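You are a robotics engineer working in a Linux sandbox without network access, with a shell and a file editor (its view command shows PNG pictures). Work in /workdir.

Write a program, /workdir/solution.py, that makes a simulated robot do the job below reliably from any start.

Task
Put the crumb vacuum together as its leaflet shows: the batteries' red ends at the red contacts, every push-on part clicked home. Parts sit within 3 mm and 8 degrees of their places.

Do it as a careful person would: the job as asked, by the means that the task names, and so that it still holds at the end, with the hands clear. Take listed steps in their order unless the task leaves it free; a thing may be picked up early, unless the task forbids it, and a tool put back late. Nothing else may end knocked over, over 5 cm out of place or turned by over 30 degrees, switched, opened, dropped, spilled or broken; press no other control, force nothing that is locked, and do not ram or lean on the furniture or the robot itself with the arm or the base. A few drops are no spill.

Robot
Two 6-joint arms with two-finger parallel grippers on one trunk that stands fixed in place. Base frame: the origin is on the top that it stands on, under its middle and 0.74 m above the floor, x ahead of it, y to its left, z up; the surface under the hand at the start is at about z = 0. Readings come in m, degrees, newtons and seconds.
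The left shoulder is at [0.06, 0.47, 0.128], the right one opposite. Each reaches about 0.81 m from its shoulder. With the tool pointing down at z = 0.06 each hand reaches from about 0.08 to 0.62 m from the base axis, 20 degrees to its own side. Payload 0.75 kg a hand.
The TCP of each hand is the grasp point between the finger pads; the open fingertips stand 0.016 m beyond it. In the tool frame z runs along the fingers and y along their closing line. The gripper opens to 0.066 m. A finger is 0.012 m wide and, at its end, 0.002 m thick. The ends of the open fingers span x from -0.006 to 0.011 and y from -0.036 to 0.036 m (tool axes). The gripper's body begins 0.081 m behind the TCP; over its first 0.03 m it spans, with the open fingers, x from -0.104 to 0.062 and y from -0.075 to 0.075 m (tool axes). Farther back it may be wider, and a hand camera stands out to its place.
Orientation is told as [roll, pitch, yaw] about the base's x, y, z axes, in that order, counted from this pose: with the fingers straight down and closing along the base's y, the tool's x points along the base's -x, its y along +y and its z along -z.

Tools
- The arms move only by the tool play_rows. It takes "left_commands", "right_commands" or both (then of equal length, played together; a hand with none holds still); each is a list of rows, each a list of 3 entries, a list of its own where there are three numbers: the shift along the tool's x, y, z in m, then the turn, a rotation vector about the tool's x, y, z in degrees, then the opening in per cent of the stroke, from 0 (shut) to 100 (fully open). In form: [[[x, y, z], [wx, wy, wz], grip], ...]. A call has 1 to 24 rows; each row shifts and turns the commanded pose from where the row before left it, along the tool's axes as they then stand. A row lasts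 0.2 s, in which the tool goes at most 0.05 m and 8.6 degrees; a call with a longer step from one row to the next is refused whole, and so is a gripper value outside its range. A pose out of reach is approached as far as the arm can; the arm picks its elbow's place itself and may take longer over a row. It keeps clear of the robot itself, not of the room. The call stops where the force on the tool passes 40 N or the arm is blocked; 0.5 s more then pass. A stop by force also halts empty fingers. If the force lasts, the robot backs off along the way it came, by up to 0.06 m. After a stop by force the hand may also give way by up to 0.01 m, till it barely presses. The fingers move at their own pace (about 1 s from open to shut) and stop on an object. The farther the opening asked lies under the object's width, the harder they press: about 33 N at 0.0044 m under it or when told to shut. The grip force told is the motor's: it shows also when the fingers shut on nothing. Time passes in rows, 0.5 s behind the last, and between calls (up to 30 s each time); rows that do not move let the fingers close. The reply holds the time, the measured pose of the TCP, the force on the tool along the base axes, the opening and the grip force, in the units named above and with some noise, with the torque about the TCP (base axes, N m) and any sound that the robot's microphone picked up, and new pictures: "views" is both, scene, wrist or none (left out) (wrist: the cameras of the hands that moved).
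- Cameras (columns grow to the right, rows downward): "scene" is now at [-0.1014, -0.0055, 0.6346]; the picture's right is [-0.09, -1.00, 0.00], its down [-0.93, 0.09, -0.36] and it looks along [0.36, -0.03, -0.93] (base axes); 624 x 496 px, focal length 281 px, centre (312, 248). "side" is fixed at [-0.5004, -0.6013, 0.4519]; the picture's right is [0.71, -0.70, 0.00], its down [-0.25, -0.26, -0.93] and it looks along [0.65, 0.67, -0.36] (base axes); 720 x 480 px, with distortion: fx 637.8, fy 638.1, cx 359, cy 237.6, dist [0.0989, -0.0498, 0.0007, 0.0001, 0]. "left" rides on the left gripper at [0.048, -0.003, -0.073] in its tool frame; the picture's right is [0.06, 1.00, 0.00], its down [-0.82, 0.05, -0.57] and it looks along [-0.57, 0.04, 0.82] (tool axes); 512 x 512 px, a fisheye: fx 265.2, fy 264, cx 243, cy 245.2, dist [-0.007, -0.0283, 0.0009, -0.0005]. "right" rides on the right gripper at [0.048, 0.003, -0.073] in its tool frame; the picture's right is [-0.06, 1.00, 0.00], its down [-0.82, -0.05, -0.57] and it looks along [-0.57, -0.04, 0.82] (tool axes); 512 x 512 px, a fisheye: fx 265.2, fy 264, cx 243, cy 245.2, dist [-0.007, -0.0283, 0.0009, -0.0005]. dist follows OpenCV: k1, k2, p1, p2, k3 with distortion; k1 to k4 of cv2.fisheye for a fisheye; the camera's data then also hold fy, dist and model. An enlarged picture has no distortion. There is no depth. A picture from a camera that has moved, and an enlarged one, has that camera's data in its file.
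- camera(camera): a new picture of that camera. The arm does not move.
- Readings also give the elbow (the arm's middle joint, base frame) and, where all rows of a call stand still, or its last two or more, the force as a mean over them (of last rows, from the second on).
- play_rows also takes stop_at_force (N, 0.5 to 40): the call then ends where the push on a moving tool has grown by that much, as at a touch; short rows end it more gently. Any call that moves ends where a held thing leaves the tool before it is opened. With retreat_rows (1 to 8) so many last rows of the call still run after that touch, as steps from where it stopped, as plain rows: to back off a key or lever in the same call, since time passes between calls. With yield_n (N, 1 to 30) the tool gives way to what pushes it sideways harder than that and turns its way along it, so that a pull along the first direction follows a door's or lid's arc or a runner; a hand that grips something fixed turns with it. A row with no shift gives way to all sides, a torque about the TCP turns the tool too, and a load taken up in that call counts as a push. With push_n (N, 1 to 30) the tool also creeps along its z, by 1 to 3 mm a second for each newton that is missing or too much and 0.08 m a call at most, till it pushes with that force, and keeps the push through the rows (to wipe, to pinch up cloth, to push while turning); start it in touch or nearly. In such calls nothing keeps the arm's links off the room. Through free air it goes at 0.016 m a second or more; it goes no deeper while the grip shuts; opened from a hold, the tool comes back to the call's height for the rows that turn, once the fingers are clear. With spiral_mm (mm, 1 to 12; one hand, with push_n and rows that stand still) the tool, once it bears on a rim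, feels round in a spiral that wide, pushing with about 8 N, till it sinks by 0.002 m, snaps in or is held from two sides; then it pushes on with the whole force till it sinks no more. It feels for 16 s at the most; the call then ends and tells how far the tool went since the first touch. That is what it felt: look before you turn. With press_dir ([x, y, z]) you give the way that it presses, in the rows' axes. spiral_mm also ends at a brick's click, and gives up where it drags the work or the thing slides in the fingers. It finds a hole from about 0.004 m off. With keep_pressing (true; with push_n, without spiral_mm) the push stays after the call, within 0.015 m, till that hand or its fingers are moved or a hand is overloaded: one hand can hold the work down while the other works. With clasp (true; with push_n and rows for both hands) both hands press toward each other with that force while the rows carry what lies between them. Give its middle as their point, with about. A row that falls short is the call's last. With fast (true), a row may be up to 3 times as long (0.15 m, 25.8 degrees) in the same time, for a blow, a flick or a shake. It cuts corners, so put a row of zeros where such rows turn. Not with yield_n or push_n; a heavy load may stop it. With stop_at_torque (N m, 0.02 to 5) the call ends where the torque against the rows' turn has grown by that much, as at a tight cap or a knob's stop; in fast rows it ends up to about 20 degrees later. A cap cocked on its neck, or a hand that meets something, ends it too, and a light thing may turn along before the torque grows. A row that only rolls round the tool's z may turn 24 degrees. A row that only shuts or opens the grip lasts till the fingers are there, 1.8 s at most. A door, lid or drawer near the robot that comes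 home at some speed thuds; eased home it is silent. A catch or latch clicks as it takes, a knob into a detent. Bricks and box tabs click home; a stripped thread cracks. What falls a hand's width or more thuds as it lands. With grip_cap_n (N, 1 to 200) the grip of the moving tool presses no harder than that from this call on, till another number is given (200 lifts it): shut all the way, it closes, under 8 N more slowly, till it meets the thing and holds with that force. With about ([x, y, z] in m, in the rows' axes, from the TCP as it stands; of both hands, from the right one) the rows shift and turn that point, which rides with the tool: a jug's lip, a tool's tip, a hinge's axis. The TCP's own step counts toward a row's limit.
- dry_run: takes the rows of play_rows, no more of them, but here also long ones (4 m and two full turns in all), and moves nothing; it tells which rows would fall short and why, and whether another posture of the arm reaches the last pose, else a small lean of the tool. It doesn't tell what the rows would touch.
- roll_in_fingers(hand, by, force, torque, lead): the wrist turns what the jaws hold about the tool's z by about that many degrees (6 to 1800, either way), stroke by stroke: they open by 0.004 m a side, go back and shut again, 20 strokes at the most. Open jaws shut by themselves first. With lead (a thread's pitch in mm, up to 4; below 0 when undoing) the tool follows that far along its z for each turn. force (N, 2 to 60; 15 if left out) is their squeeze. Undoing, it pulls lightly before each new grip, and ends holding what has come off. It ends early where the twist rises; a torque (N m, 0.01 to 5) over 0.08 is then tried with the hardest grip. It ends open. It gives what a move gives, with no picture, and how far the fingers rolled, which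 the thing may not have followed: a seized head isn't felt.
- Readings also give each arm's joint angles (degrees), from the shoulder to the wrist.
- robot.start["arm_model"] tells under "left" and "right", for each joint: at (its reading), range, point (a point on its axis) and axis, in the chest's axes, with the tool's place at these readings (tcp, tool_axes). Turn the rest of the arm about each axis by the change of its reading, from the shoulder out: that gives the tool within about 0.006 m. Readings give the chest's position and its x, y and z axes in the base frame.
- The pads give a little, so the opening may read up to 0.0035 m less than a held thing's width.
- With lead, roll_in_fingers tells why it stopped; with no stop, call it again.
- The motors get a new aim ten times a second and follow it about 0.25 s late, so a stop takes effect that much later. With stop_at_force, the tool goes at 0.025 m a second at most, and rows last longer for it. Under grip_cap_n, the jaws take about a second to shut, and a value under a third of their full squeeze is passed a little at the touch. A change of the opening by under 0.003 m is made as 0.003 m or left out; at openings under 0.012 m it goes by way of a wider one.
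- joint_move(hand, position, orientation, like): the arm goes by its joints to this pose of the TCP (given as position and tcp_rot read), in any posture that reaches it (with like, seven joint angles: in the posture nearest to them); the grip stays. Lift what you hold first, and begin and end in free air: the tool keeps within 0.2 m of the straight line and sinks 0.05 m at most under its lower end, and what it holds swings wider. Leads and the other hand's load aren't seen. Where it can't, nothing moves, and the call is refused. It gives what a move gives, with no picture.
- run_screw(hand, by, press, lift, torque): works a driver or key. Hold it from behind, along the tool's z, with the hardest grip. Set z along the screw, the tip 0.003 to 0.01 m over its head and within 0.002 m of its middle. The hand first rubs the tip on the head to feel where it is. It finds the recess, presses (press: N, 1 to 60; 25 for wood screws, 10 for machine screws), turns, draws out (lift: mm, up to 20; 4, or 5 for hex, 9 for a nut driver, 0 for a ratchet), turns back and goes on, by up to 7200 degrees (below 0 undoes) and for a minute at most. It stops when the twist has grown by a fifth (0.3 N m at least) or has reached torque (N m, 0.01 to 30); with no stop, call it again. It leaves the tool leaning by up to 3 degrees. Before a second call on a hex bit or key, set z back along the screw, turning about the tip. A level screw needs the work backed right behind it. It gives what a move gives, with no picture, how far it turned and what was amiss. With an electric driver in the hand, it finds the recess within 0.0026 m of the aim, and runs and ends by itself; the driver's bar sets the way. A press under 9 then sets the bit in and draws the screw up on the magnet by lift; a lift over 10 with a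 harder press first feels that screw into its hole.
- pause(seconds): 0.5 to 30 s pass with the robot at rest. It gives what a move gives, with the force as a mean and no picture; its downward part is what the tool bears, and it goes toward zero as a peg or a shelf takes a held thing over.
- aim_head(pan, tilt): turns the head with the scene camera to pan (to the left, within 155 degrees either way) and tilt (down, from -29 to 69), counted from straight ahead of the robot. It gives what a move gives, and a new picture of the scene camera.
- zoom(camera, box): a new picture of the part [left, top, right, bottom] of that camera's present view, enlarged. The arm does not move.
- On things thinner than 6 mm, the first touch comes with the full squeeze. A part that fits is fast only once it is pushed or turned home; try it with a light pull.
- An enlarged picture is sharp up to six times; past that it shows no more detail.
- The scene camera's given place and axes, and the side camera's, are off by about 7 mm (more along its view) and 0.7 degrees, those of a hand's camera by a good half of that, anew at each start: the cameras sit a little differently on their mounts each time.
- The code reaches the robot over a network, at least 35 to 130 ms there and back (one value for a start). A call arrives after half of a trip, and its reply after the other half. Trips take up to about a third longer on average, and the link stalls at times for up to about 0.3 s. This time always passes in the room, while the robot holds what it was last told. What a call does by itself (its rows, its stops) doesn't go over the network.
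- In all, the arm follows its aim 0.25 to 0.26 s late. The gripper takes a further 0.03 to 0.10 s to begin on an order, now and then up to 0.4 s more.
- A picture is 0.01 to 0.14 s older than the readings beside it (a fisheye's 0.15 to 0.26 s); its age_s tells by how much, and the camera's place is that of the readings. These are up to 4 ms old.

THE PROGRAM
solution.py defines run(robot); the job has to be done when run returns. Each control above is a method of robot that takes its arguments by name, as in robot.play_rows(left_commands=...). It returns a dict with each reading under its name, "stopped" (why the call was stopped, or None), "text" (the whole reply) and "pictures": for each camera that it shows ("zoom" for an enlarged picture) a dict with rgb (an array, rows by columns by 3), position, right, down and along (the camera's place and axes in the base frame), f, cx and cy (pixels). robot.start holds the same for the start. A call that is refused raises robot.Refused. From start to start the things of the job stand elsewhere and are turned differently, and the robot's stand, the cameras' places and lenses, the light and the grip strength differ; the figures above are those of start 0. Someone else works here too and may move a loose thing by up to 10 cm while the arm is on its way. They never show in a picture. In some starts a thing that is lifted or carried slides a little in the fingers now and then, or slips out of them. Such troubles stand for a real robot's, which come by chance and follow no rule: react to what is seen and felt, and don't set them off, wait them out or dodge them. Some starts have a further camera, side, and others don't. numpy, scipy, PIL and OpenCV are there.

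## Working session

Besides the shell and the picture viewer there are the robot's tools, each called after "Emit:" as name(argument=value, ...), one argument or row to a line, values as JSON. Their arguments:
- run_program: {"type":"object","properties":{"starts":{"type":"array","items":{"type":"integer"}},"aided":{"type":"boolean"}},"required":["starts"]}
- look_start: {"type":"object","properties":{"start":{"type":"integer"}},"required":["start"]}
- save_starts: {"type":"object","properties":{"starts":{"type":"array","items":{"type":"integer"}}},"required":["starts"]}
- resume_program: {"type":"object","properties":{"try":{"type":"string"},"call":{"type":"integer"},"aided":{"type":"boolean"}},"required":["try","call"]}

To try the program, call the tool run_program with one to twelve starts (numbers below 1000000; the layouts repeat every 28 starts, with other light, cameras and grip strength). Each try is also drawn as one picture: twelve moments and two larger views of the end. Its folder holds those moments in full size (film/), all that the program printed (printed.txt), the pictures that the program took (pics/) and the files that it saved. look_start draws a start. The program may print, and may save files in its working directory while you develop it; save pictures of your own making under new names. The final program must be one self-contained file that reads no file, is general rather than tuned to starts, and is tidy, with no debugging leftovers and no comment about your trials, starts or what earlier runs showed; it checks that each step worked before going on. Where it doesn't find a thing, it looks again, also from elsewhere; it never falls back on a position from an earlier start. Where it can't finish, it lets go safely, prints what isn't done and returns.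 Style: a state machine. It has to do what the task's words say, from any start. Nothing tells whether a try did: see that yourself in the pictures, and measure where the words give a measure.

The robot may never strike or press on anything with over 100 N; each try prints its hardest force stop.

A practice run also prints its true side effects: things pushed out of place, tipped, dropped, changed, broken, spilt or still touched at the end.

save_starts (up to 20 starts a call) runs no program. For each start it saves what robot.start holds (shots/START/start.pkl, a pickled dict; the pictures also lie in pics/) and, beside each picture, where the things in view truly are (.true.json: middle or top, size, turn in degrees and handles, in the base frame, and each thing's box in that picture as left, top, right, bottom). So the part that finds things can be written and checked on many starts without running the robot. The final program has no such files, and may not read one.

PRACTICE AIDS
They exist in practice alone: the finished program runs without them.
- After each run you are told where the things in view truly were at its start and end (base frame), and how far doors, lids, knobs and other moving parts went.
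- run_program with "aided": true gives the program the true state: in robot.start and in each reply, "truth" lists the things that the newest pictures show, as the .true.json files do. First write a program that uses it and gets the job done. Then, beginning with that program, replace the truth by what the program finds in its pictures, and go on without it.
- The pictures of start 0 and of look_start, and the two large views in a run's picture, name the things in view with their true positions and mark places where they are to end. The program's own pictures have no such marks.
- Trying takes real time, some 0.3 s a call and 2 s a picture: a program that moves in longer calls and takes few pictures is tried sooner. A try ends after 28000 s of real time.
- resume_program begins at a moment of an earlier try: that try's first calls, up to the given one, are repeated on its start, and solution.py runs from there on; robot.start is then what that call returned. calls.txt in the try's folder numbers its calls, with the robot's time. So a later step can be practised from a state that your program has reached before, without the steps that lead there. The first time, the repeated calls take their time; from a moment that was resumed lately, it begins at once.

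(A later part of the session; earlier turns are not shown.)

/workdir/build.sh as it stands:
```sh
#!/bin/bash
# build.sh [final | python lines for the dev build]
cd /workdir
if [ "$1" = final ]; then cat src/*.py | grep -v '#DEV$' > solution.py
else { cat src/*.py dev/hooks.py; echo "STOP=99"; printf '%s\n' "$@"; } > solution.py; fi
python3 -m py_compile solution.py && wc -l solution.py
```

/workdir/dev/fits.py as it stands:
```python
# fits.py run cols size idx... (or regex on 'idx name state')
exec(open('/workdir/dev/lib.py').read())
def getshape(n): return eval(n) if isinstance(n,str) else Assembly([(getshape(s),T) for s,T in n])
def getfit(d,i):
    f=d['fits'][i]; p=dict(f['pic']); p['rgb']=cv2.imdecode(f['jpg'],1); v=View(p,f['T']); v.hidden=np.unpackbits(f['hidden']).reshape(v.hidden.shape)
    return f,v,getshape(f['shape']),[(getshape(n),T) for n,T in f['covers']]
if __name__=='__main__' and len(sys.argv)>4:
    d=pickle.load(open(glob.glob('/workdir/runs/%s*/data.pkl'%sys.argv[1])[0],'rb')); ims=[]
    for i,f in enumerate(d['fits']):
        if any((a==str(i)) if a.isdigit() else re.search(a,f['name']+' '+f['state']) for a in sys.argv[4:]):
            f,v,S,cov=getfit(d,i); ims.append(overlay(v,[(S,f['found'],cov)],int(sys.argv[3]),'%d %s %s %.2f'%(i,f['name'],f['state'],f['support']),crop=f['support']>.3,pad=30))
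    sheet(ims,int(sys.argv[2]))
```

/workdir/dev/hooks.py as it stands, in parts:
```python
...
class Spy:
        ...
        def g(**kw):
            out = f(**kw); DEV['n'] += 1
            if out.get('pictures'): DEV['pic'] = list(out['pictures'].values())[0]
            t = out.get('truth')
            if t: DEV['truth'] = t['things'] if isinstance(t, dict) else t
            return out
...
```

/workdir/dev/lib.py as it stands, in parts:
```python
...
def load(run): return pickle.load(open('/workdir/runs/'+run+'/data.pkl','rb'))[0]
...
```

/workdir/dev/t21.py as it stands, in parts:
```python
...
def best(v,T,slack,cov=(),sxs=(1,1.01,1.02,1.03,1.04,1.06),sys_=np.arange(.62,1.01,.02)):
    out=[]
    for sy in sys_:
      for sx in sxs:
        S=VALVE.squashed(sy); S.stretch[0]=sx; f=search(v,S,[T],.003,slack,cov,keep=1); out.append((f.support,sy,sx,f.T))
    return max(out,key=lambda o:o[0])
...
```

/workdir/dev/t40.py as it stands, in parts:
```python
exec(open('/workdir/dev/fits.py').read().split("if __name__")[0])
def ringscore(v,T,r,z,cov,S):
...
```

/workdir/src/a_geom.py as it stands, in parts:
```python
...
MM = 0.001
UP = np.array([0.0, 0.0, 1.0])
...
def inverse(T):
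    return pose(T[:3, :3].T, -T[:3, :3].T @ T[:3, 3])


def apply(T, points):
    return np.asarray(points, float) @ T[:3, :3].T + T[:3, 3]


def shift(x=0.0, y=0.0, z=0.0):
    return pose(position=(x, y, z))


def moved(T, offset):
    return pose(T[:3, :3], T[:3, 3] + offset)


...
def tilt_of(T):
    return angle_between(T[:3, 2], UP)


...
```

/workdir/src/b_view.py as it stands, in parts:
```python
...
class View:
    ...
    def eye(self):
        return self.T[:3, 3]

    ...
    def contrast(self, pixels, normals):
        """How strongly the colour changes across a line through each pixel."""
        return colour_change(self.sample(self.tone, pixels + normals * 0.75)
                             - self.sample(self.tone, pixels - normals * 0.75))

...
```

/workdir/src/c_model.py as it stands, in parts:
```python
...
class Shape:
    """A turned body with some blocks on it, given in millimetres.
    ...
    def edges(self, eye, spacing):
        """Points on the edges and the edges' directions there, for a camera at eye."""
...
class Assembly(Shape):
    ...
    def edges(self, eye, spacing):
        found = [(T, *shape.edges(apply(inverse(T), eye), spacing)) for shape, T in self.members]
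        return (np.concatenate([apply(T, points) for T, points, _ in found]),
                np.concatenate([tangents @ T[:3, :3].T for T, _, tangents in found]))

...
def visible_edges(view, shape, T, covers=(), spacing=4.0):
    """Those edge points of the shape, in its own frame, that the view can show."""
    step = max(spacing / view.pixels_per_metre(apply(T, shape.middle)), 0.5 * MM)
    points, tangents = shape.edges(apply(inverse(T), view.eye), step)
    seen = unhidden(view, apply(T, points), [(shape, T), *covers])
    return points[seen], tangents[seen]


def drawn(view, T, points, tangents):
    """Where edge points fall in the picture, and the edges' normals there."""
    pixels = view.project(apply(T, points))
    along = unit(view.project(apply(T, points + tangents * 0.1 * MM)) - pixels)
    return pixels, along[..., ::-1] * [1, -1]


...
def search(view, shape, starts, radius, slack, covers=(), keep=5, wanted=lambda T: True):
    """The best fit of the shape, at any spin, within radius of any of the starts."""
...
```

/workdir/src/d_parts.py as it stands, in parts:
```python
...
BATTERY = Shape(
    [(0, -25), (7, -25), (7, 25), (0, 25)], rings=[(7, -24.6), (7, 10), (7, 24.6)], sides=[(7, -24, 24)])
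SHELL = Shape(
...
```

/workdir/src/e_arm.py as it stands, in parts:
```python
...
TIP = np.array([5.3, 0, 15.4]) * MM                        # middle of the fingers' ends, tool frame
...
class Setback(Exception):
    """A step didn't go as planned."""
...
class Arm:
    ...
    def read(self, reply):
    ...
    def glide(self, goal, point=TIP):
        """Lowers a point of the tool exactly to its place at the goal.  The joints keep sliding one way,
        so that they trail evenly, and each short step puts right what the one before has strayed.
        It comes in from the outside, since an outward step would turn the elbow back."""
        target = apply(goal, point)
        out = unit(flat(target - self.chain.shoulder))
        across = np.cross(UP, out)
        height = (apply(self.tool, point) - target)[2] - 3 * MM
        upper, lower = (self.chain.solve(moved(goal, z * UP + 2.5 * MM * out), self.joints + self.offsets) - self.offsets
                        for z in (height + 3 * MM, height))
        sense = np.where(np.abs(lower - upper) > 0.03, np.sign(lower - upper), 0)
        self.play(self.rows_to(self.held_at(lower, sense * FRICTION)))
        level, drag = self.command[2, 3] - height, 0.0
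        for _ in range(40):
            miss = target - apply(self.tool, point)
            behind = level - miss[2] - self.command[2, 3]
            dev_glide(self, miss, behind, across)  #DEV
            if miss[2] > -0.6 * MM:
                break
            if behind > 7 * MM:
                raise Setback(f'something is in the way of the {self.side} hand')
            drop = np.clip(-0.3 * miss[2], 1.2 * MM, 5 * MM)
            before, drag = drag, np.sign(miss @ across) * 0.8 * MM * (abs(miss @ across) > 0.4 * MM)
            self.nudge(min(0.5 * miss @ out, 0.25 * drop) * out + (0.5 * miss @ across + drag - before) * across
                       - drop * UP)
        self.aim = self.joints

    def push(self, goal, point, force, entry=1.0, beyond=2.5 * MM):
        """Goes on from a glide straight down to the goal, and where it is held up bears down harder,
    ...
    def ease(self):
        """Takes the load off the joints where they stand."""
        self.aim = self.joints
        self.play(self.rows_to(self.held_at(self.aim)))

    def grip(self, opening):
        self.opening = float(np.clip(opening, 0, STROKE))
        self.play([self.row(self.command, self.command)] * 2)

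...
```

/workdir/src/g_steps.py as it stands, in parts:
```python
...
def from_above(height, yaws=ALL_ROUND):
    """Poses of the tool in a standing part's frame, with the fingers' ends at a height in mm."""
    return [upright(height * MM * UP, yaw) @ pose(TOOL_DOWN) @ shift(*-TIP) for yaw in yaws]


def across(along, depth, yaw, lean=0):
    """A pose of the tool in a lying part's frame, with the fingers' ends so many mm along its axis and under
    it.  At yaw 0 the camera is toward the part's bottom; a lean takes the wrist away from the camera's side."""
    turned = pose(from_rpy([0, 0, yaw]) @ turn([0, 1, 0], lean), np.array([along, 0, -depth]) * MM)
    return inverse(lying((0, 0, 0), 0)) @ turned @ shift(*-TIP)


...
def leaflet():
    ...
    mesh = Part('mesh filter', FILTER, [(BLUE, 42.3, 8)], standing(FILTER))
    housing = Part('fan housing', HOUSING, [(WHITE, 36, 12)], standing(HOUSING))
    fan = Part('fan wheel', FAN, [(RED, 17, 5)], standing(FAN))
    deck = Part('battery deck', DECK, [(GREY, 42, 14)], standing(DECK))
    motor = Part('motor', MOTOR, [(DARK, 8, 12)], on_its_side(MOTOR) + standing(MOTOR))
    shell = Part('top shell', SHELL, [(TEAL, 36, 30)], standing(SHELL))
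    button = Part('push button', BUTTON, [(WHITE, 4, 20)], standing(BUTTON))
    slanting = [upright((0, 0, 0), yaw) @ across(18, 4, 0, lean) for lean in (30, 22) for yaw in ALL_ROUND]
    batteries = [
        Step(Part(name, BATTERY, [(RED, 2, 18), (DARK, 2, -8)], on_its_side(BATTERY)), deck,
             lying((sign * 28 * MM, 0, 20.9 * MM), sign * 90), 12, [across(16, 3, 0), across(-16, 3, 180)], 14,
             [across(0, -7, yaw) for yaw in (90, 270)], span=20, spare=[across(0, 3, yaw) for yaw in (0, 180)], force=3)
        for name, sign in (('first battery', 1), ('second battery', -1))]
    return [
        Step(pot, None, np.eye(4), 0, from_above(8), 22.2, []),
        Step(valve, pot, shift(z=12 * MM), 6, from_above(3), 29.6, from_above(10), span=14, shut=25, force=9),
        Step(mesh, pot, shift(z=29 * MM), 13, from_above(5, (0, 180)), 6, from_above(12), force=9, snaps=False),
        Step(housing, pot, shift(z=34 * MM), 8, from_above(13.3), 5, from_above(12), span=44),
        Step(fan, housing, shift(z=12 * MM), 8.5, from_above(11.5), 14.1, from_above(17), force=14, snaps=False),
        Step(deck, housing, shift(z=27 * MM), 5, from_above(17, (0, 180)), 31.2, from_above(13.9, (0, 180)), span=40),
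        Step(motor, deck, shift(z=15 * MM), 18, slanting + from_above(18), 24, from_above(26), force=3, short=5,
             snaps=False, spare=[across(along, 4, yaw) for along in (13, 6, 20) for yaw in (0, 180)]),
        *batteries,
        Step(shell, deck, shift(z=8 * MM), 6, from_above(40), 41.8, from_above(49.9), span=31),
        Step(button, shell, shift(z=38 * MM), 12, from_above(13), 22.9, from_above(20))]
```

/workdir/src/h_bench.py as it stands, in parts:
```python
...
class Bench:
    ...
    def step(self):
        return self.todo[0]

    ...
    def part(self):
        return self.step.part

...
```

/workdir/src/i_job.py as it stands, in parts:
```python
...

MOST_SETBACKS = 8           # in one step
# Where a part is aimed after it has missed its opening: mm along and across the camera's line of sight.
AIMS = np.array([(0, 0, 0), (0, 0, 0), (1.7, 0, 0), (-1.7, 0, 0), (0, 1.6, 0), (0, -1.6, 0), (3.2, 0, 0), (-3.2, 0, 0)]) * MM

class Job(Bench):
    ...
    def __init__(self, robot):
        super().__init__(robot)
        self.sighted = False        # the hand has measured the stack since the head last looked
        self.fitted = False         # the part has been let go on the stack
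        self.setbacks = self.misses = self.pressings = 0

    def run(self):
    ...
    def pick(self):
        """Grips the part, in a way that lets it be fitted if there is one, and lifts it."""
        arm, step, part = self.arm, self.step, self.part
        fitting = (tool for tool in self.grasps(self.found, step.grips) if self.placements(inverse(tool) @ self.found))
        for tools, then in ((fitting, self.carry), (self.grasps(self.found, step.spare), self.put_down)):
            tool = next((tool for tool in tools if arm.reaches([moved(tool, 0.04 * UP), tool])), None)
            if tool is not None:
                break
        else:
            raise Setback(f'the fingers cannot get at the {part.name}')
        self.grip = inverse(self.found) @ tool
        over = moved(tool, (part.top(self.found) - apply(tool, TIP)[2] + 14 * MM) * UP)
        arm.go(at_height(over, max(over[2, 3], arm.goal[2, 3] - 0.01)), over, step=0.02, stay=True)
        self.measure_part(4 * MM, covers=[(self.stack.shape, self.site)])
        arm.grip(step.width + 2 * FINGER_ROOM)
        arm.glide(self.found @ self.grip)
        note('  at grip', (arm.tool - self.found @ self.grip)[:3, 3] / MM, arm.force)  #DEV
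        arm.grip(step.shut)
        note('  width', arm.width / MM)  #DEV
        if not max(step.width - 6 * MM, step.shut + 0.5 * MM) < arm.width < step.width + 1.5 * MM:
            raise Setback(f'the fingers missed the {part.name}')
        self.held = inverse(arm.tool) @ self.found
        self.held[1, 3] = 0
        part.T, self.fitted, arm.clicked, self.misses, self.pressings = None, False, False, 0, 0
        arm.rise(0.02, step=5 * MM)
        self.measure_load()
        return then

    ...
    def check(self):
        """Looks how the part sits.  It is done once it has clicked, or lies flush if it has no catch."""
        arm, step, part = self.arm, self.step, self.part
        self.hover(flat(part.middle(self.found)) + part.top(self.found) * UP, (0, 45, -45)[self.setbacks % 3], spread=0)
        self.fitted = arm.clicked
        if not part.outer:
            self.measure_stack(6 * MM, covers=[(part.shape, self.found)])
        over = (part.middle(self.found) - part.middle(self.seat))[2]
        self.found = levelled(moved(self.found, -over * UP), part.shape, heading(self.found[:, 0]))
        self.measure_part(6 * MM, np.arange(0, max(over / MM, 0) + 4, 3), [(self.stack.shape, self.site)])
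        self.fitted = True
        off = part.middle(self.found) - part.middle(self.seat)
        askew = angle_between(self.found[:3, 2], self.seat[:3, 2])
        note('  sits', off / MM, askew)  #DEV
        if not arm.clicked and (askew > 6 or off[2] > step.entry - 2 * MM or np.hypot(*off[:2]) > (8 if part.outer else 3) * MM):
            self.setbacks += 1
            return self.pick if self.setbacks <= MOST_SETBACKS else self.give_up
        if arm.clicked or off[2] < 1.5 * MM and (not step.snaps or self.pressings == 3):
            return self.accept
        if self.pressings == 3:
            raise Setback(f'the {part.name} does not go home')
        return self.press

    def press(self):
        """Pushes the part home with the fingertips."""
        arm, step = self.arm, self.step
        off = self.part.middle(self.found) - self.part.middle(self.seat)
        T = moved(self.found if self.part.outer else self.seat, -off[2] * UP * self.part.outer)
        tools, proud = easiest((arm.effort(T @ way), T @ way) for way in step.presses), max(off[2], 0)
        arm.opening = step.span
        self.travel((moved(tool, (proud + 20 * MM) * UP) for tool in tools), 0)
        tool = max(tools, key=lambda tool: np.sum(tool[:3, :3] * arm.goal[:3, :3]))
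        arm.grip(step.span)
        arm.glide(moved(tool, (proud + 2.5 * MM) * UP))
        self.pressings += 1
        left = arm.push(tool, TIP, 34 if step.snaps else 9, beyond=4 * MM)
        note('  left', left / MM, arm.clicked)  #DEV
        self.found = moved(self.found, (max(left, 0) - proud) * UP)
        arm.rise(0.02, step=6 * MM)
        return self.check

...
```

View /workdir/v/a.png

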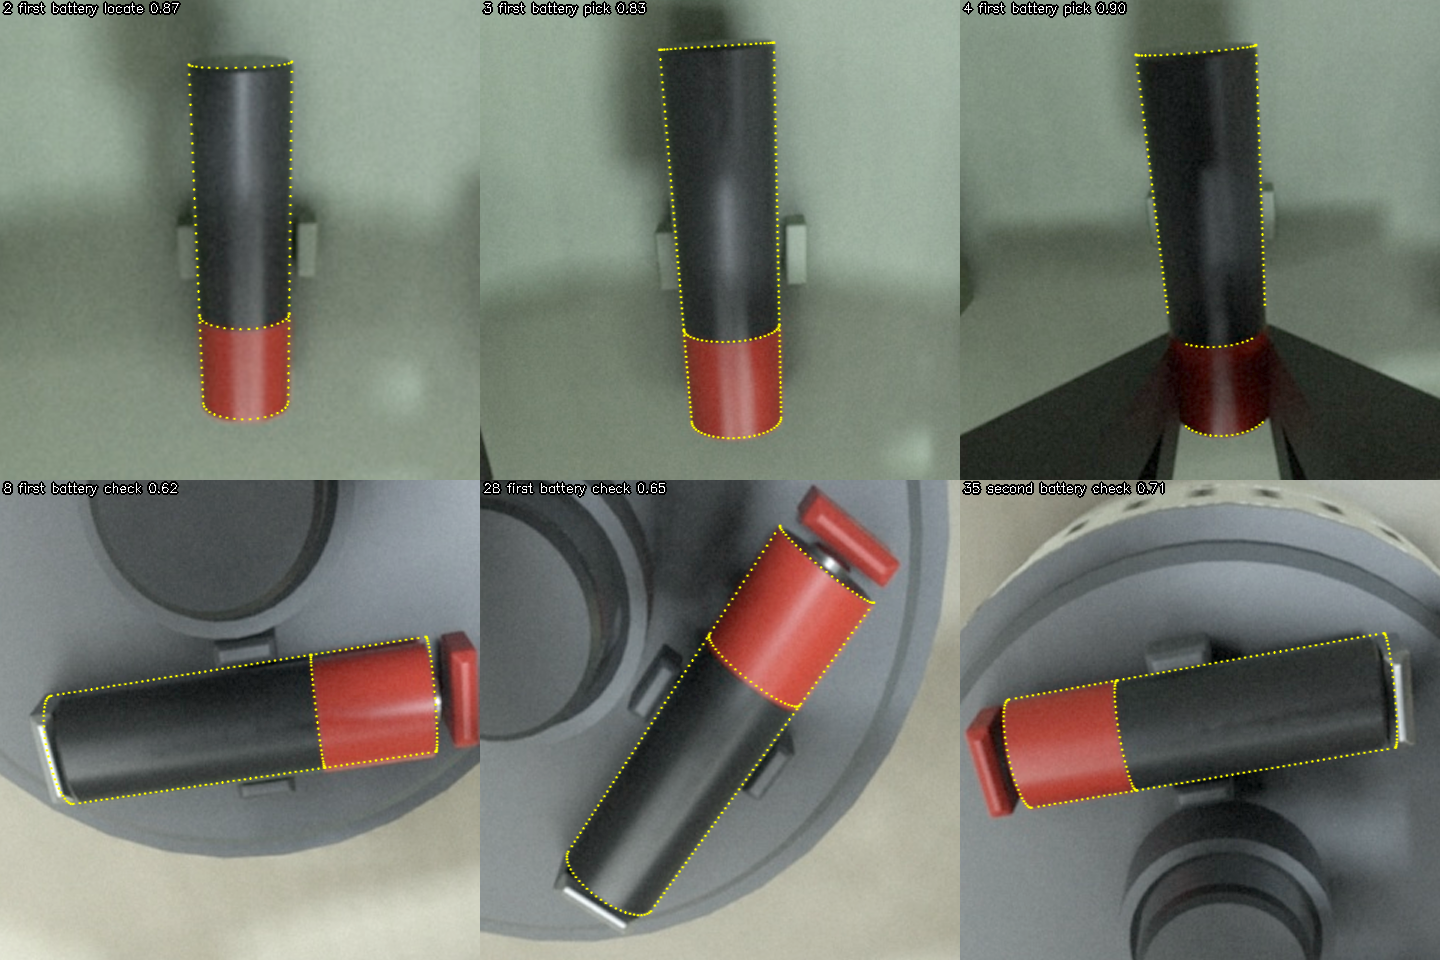

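```bash
cd /workdir && cat > dev/batt.py <<'E'
exec(open('/workdir/dev/fits.py').read().split("if __name__")[0])
d=pickle.load(open(glob.glob('/workdir/runs/031*/data.pkl')[0],'rb'))
idx=[i for i,f in enumerate(d['fits']) if 'battery' in f['name']]
print(d['fits'][2]['truth'])
for i in idx:
    f,v,S,cov=getfit(d,i); T=f['found']; zt=f['truth']['centre'][2]
    # move along the sight line to the true height
    c=T[:3,3]; s=c-v.eye; T2=moved(T,s*((zt-v.eye[2])/s[2]-1))
    out=[]
    for name,sh in (('blk',Shape([(0,-25),(7,-25),(7,25),(0,25)],rings=[(7,-24.6)])),('band',Shape([(0,-25),(7,-25),(7,25),(0,25)],rings=[(7,10)])),('red',Shape([(0,-25),(7,-25),(7,25),(0,25)],rings=[(7,24.6)]))):
        zs=np.arange(-3,3.01,0.1); sc=[]
        P,t=visible_edges(v,sh,T2,(),2); k=np.abs(apply(T2,P)[:,2]-T2[2,3])>0.004; k&=apply(T2,P)[:,2]>T2[2,3]; P,t=P[k],t[k]
        if len(P)<3: out.append('-'); continue
        for z in zs:
            px,n=drawn(v,T2@shift(z=z*MM),P,t); sc.append(v.contrast(px,n).mean())
        out.append('%s %.1f'%(name,sh.rings[0,1]/MM+zs[np.argmax(sc)]))
    rs=np.arange(6,8,0.05); best=[]
    for side in (0,1):
        sc=[]
        for r in rs:
            sh=Shape([(0,-25),(r,-25),(r,25),(0,25)],rings=[],sides=[(r,-22,8)]); P,t=sh.edges(apply(inverse(T2),v.eye),0.001); h=len(P)//2; s_=slice(0,h) if side else slice(h,None)
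            px,n=drawn(v,T2,P[s_],t[s_]); sc.append(v.contrast(px,n).mean())
        best.append(rs[np.argmax(sc)])
    print(i,f['state'],'dz %.1f'%((c[2]-zt)/MM),out,'r %.2f'%np.mean(best),'dist %.0f'%(np.linalg.norm(s)/MM))
E
python3 dev/batt.py
```

```text
{'name': 'red-tipped battery', 'centre': [0.108, -0.19, 0.011], 'size': [0.014, 0.014, 0.05], 'yaw': -94.0, 'tilt': 90, 'foot_top_z': [0.003, 0.019]}
2 locate dz -3.7 ['blk -24.0', 'band 9.6', 'red 24.1'] r 6.80 dist 147
3 pick dz -2.5 ['blk -24.0', 'band 9.7', 'red 24.0'] r 6.77 dist 115
4 pick dz -1.3 ['blk -24.2', 'band 9.7', 'red 24.2'] r 6.90 dist 93
5 carry dz -2.6 ['blk -25.1', 'band 9.5', 'red 23.8'] r 6.85 dist 94
8 check dz 3.1 ['blk -24.7', 'band 10.2', 'red 25.2'] r 6.82 dist 139
10 check dz 4.1 ['blk -24.4', 'band 10.3', 'red 25.3'] r 6.67 dist 142
12 check dz 3.8 ['blk -24.4', 'band 10.3', 'red 25.3'] r 6.80 dist 143
14 check dz 3.9 ['blk -24.3', 'band 10.3', 'red 25.8'] r 6.77 dist 143
16 check dz 4.8 ['blk -24.6', 'band 10.5', 'red 25.5'] r 7.22 dist 142
17 pick dz 2.6 ['blk -24.4', 'band 10.1', 'red 25.3'] r 6.80 dist 116
18 pick dz 1.1 ['blk -24.9', 'band 9.9', 'red 25.0'] r 6.82 dist 95
19 carry dz -2.3 ['blk -23.9', 'band 9.9', 'red 25.1'] r 6.80 dist 99
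22 check dz 3.8 ['blk -25.2', 'band 10.2', 'red 26.7'] r 6.92 dist 146
24 check dz 1.7 ['blk -26.5', 'band 7.8', 'red 22.9'] r 6.80 dist 145
26 check dz 1.9 ['blk -25.0', 'band 9.9', 'red 24.9'] r 6.82 dist 144
28 check dz -1.0 ['blk -25.5', 'band 9.4', 'red 24.4'] r 6.77 dist 148
29 locate dz -3.0 ['blk -23.4', 'band 9.6', 'red 24.1'] r 6.75 dist 146
30 pick dz -2.8 ['blk -24.3', 'band 9.6', 'red 23.9'] r 6.77 dist 114
31 pick dz -1.8 ['blk -24.1', 'band 9.6', 'red 24.0'] r 6.85 dist 91
32 carry dz -2.6 ['blk -24.3', 'band 9.5', 'red 23.8'] r 6.85 dist 92
35 check dz 2.6 ['blk -25.0', 'band 10.2', 'red 25.3'] r 7.15 dist 149
37 check dz 2.3 ['blk -25.1', 'band 10.2', 'red 25.2'] r 7.10 dist 143
39 check dz 0.7 ['blk -25.6', 'band 10.0', 'red 25.0'] r 7.10 dist 145
41 check dz 0.5 ['blk -25.7', 'band 10.1', 'red 25.0'] r 7.50 dist 144
```

```bash
cd /workdir && grep -h -A4 -E 'insert fan wheel|press fan wheel' runs/02[0-9]*/log.txt | grep -E 'push|left' | cut -c1-520 | tail -12; ls runs; grep -l -i 'fan wheel' runs/0[01]*/printed.txt
```

```text
    push F0:9.3(0.1,-0.5|3N) F0:8.2(0.4,-0.9|3N) F0:7.9(0.5,-1.0|5N) F3:7.5(0.5,-1.3|6N) F6:6.6(0.7,-1.7|7N) F6:6.2(0.6,-1.4|9N) F9:-0.4(-0.2,0.3|8N) F6:-0.4(-0.2,0.2|13N) F9:-0.4(-0.2,0.1|16N) F14:-0.4(-0.2,-0.1|17N) F19:-0.5(-0.1,-0.0|21N) F24:-1.5(0.2,-0.3|25N)
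  left -1.506 False
    push F0:0.3(0.3,-0.7|2N) F0:-0.2(0.2,-0.3|8N) F3:-0.2(0.2,-0.3|12N) F6:-0.2(0.2,-0.3|13N) F9:-0.2(0.2,-0.3|16N) F14:-0.2(0.2,-0.4|19N) F19:-0.3(0.2,-0.3|22N) F24:-0.3(0.2,-0.4|20N)
  left -0.251 False
    push F0:9.4(0.4,0.5|4N) F0:8.5(0.2,-0.0|4N) F0:7.5(0.6,0.1|2N) F0:7.2(0.6,-0.1|5N) F3:6.6(0.7,-0.4|8N) F3:6.4(0.7,-0.6|9N) F6:1.3(0.1,0.6|4N) F3:-0.1(-0.2,0.4|7N) F3:-0.6(-0.2,0.5|8N) F6:-0.6(-0.0,0.6|15N) F9:-0.6(-0.0,0.6|14N) F14:-0.6(-0.0,0.5|17N) F19:-0.6(0.0,0.5|21N) F24:-0.9(0.0,0.3|21N) F29:-1.9(-0.1,0.0|26N)
  left -1.886 False
    push F0:0.7(-0.4,-0.5|3N) F0:-0.1(-0.4,-0.6|4N) F0:-0.3(-0.4,-0.7|9N) F3:-0.3(-0.4,-0.6|12N) F6:-0.3(-0.4,-0.7|14N) F9:-0.3(-0.3,-0.7|15N) F14:-0.3(-0.3,-0.7|17N) F19:-0.3(-0.3,-0.7|20N) F24:-0.3(-0.3,-0.7|24N) F29:-0.3(-0.3,-0.7|26N) F34:-0.3(-0.3,-0.7|31N)
  left -0.287 False
    push F0:10.1(0.5,-1.6|4N) F3:7.7(0.6,-1.4|6N) F3:7.3(0.8,-1.7|10N) F6:6.7(1.1,-2.6|11N) F9:5.9(0.9,-2.8|10N) F9:5.6(0.9,-2.5|10N)
  left 5.639 False
    push F0:8.3(0.2,0.2|2N) F0:7.6(0.2,0.5|8N) F0:5.9(0.3,0.9|2N) F0:4.3(0.3,1.0|3N) F0:4.1(0.3,1.0|7N) F3:3.1(0.2,1.7|8N) F3:2.9(0.2,1.7|9N) F6:1.5(0.5,1.8|6N) F6:1.4(0.5,1.9|10N) F9:0.5(0.7,1.7|14N) F9:0.4(0.7,1.7|16N) F14:0.4(0.7,1.6|18N)
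  left 0.438 False
003_start0
005_start0
006_start0
006_start13
007_start0
007_start1
007_start2
008_start0
009_start1
009_start11
010_start1
011_start1
012_start1
013_start1
014_start1
015_start1
016_start1
017_start1
018_start1
019_start1
020_start1
021_start1
022_start1
023_start1
024_start1
025_start1
026_start1
027_start1
028_start1
029_start1
030_start1
031_start1
runs/003_start0/printed.txt
runs/005_start0/printed.txt
runs/006_start0/printed.txt
runs/006_start13/printed.txt
```

```bash
cd /workdir && python3 - <<'E'
import re
s=open('src/d_parts.py').read()
s=s.replace("""    [(0, -25), (7, -25), (7, 25), (0, 25)], rings=[(7, -24.6), (7, 10), (7, 24.6)], sides=[(7, -24, 24)])""",
"""    [(0, -25), (7, -25), (7, 23.5), (0, 25)], rings=[(6.85, -24.9), (6.85, 8.9), (6.85, 23.3)], sides=[(6.85, -24, 23)])""")
open('src/d_parts.py','w').write(s)
E
cat > dev/refit.py <<'E'
exec(open('/workdir/dev/fits.py').read().split("if __name__")[0])
d=pickle.load(open(glob.glob('/workdir/runs/%s*/data.pkl'%sys.argv[1])[0],'rb'))
for i,f in enumerate(d['fits']):
    if re.search(sys.argv[2],f['name']+' '+f['state']) and f['support']>.3:
        f,v,S,cov=getfit(d,i); g=search(v,S,[moved(f['guess'],z*MM*UP) for z in (0,-3,3)],0.006,eval(sys.argv[3]),cov)
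        print(i,f['name'],f['state'],'old %.2f'%f['support'],(apply(f['found'],S.middle)/MM).round(1),'new %.2f'%g.support,(apply(g.T,S.middle)/MM).round(1),'tilt %.1f'%tilt_of(g.T),f['truth'] and np.array(f['truth']['centre'])/MM)
E
python3 dev/refit.py 031 battery '(10,10,3,3,0)'
python3 - <<'E'
import pickle,cv2,numpy as np
ims=[]
for n in (3,26,9,16,19,0):
    s=pickle.load(open('/workdir/shots/%d/start.pkl'%n,'rb')); p=s['pictures']['scene']; im=p['rgb'][...,::-1]
    ims.append(cv2.resize(im[150:330,330:510],(500,500),interpolation=cv2.INTER_CUBIC)); cv2.putText(ims[-1],str(n),(5,25),0,1,(0,0,255),2)
cv2.imwrite('/workdir/v/a.png',np.vstack([np.hstack(ims[:3]),np.hstack(ims[3:])]))
E
```

```text
2 first battery locate old 0.87 [ 112.  -191.3    7.3] new 0.84 [ 111.6 -191.5   11.3] tilt 89.2 [ 108. -190.   11.]
3 first battery pick old 0.83 [ 112.  -192.1    8.5] new 0.74 [ 112.7 -192.2   10. ] tilt 87.7 [ 108. -190.   11.]
4 first battery pick old 0.90 [ 111.8 -192.7   29.7] new 0.84 [ 111.9 -192.6   32. ] tilt 89.7 [ 108. -191.   31.]
5 first battery carry old 0.75 [196.5  11.1 111.4] new 0.87 [197.   11.  114.6] tilt 89.7 [191.  14. 114.]
8 first battery check old 0.62 [199.2  12.3  85.1] new 0.55 [198.3  13.6  83.8] tilt 87.6 [194.  16.  82.]
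10 first battery check old 0.64 [199.8  12.   86.1] new 0.65 [198.5  11.8  86.7] tilt 88.3 [194.  16.  82.]
12 first battery check old 0.67 [200.   12.3  85.8] new 0.71 [198.8  12.3  86.4] tilt 88.1 [194.  16.  82.]
14 first battery check old 0.68 [200.3  12.7  85.9] new 0.66 [199.3  14.4  85.7] tilt 88.5 [194.  17.  82.]
16 first battery check old 0.63 [201.8  12.1  86.8] new 0.67 [199.8  13.5  83.8] tilt 88.1 [194.  17.  82.]
17 first battery pick old 0.69 [200.3  15.6  84.6] new 0.66 [198.7  16.   87.9] tilt 89.1 [194.  17.  82.]
18 first battery pick old 0.74 [200.3  15.4  99.1] new 0.68 [198.8  15.2 100.8] tilt 86.4 [195.  17.  98.]
19 first battery carry old 0.75 [197.1  11.8 102.7] new 0.74 [193.8  12.8 108. ] tilt 89.3 [190.  14. 105.]
22 first battery check old 0.58 [198.3  13.5  85.8] new 0.57 [197.3  14.3  84. ] tilt 88.9 [193.  16.  82.]
24 first battery check old 0.58 [197.6  14.3  83.7] new 0.68 [197.4  14.   87.2] tilt 88.7 [194.  16.  82.]
26 first battery check old 0.56 [199.3  14.3  83.9] new 0.66 [197.7  14.3  86.7] tilt 88.9 [194.  16.  82.]
28 first battery check old 0.65 [199.9  15.6  81. ] new 0.68 [197.9  15.1  87. ] tilt 88.2 [194.  17.  82.]
29 second battery locate old 0.80 [ 115.2 -143.6    8. ] new 0.74 [ 116.2 -143.7    8.8] tilt 88.3 [ 111. -142.   11.]
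30 second battery pick old 0.76 [ 115.3 -143.8    8.2] new 0.75 [ 115.1 -143.8   11.5] tilt 88.6 [ 111. -142.   11.]
31 second battery pick old 0.93 [ 112.9 -141.6   29.2] new 0.59 [ 113.7 -141.5   30.1] tilt 88.9 [ 109. -140.   31.]
32 second battery carry old 0.81 [190.  -41.2 109.4] new 0.81 [190.2 -41.1 111.5] tilt 90.2 [185. -39. 112.]
35 second battery check old 0.71 [187.1 -41.5  84.6] new 0.65 [188.3 -41.6  84.5] tilt 89.7 [184. -39.  82.]
37 second battery check old 0.71 [187.5 -41.4  84.3] new 0.72 [188.8 -41.6  84.6] tilt 88.7 [185. -39.  82.]
39 second battery check old 0.70 [188.3 -40.4  82.7] new 0.75 [188.7 -41.4  85.7] tilt 89.6 [185. -38.  82.]
41 second battery check old 0.70 [188.6 -40.4  82.5] new 0.76 [189.1 -41.3  85.9] tilt 89.4 [185. -38.  82.]
```

View /workdir/v/a.png

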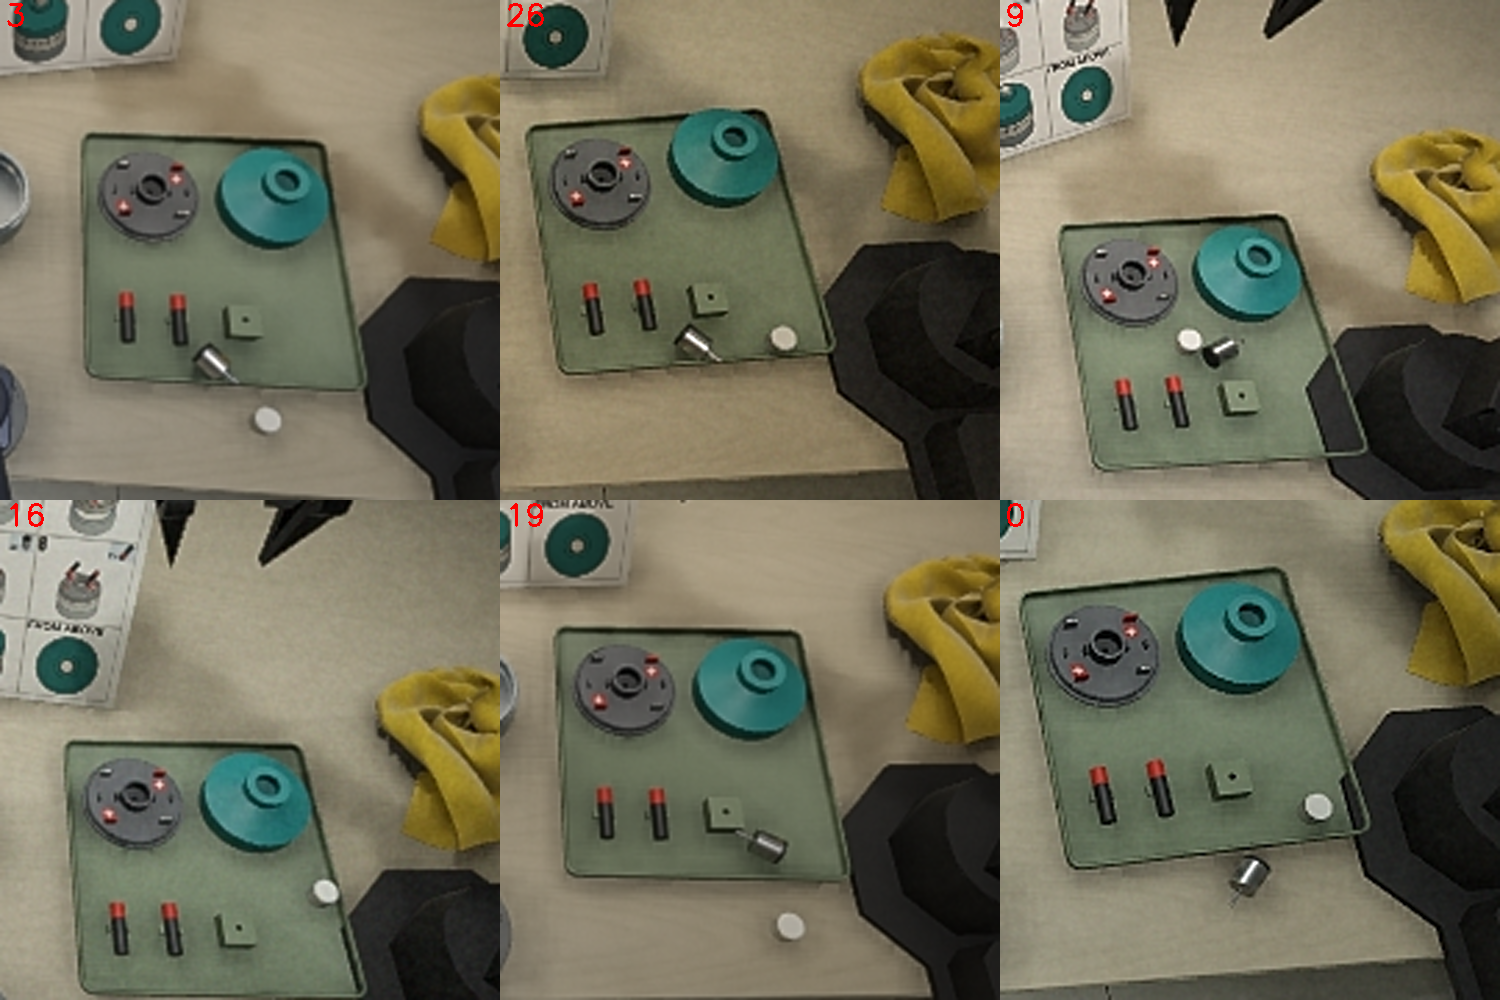

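```bash
cd /workdir && python3 - <<'E'
def sub(f,a,b):
    s=open('src/'+f).read(); assert s.count(a)==1,(f,a,s.count(a)); open('src/'+f,'w').write(s.replace(a,b))
sub('g_steps.py',"""             [across(0, -7, yaw) for yaw in (90, 270)], span=20, spare=[across(0, 3, yaw) for yaw in (0, 180)], force=3)
""","""             [across(0, -7, yaw) for yaw in (90, 270)], span=20, spare=[across(0, 3, yaw) for yaw in (0, 180)],
             force=3, snaps=False)
""")
sub('g_steps.py',"shift(z=12 * MM), 8.5,","shift(z=12 * MM), 10,")
sub('g_steps.py',"""    batteries = [
""","""    level = [across(along, 4, yaw) for along in (13, 6, 20) for yaw in (0, 180)]
    by_the_ends = [across(13, -4, yaw) for yaw in (90, 270)]
    batteries = [
""")
sub('g_steps.py',"spare=[across(along, 4, yaw) for along in (13, 6, 20) for yaw in (0, 180)]),","spare=level + by_the_ends),")
sub('g_steps.py',"from_above(13), 22.9, from_above(20))]","from_above(14), 22.9, from_above(20), force=14)]")
sub('e_arm.py',"height = (apply(self.tool, point) - target)[2] - 3 * MM","height = (apply(self.goal, point) - target)[2] - 3 * MM")
sub('e_arm.py',"""            if behind > 7 * MM:
                raise Setback(f'something is in the way of the {self.side} hand')
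""","""            if behind > 7 * MM:
                raise Setback(f'something is in the way of the {self.side} hand')
            if behind > 4 * MM and miss[2] > -2.5 * MM:
                return self.ease()
""")
sub('i_job.py',"""        self.held[1, 3] = 0
        part.T, self.fitted, arm.clicked, self.misses, self.pressings = None, False, False, 0, 0
""","""        self.held[1, 3] -= apply(self.held, self.grip[:3, 3])[1]
        part.T, self.fitted, arm.clicked, self.misses, self.felt = None, False, False, 0, []
""")
sub('i_job.py',"step.width + 1.5 * MM:","step.width + 2.5 * MM:")
sub('i_job.py',"""        self.setbacks = self.misses = self.pressings = 0
""","""        self.felt = []              # how far it stood over its seat after each push with the fingertips
        self.setbacks = self.misses = 0
""")
sub('i_job.py',"""        if not arm.clicked and (askew > 6 or off[2] > step.entry - 2 * MM or np.hypot(*off[:2]) > (8 if part.outer else 3) * MM):
            self.setbacks += 1
            return self.pick if self.setbacks <= MOST_SETBACKS else self.give_up
        if arm.clicked or off[2] < 1.5 * MM and (not step.snaps or self.pressings == 3):
            return self.accept
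        if self.pressings == 3:
            raise Setback(f'the {part.name} does not go home')
        return self.press
""","""        entered = askew < 6 and off[2] < step.entry - 2 * MM and np.hypot(*off[:2]) < (8 if part.outer else 3.5) * MM
        flush = off[2] < 1.5 * MM or min(self.felt, default=1) < 2.5 * MM
        if arm.clicked or entered and flush and (not step.snaps or len(self.felt) == MOST_PRESSES):
            return self.accept
        if entered and len(self.felt) < MOST_PRESSES:
            return self.press
        print(f'The {part.name} is not in its seat and is taken up again.')
        self.setbacks += 1
        return self.pick if self.setbacks <= MOST_SETBACKS else self.give_up
""")
sub('i_job.py',"""        self.pressings += 1
        left = arm.push(tool, TIP, 34 if step.snaps else 9, beyond=4 * MM)
""","""        left = arm.push(tool, TIP, 34 if step.snaps else 6, beyond=4 * MM)
        self.felt.append(left)
""")
sub('i_job.py',"""MOST_SETBACKS = 8           # in one step
""","""MOST_SETBACKS = 8           # in one step
MOST_PRESSES = 3
""")
E
python3 dev/feas.py 3 26 9 16 19 0; ./build.sh
```

```text
3 mot:NONE(g0,spare2) | fir:r6 l0 q5 79/-86 | sec:r7 l0 q5 76/89 6s
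26 mot:NONE(g0,spare2) | fir:r7 l0 q5 76/-90 | sec:r6 l0 q5 73/86 7s
9 mes:r9 l0 q5 61/-3 | mot:NONE(g0,spare6) | fir:r7 l0 q5 79/-91 | sec:r7 l0 q5 77/83 6s
16 mot:NONE(g0,spare3) | fir:r8 l0 q5 79/-84 | sec:r7 l0 q5 77/92 6s
19 mot:NONE(g0,spare4) | fir:r7 l0 q5 79/-89 | sec:r7 l0 q5 76/86 6s
0 inl:r2 l0 q5 89/5 | mot:r-0 l26 q5 113/-132 q4 19/49 | fir:r6 l0 q5 75/-88 | sec:r7 l0 q5 73/87 7s
1748 solution.py
```

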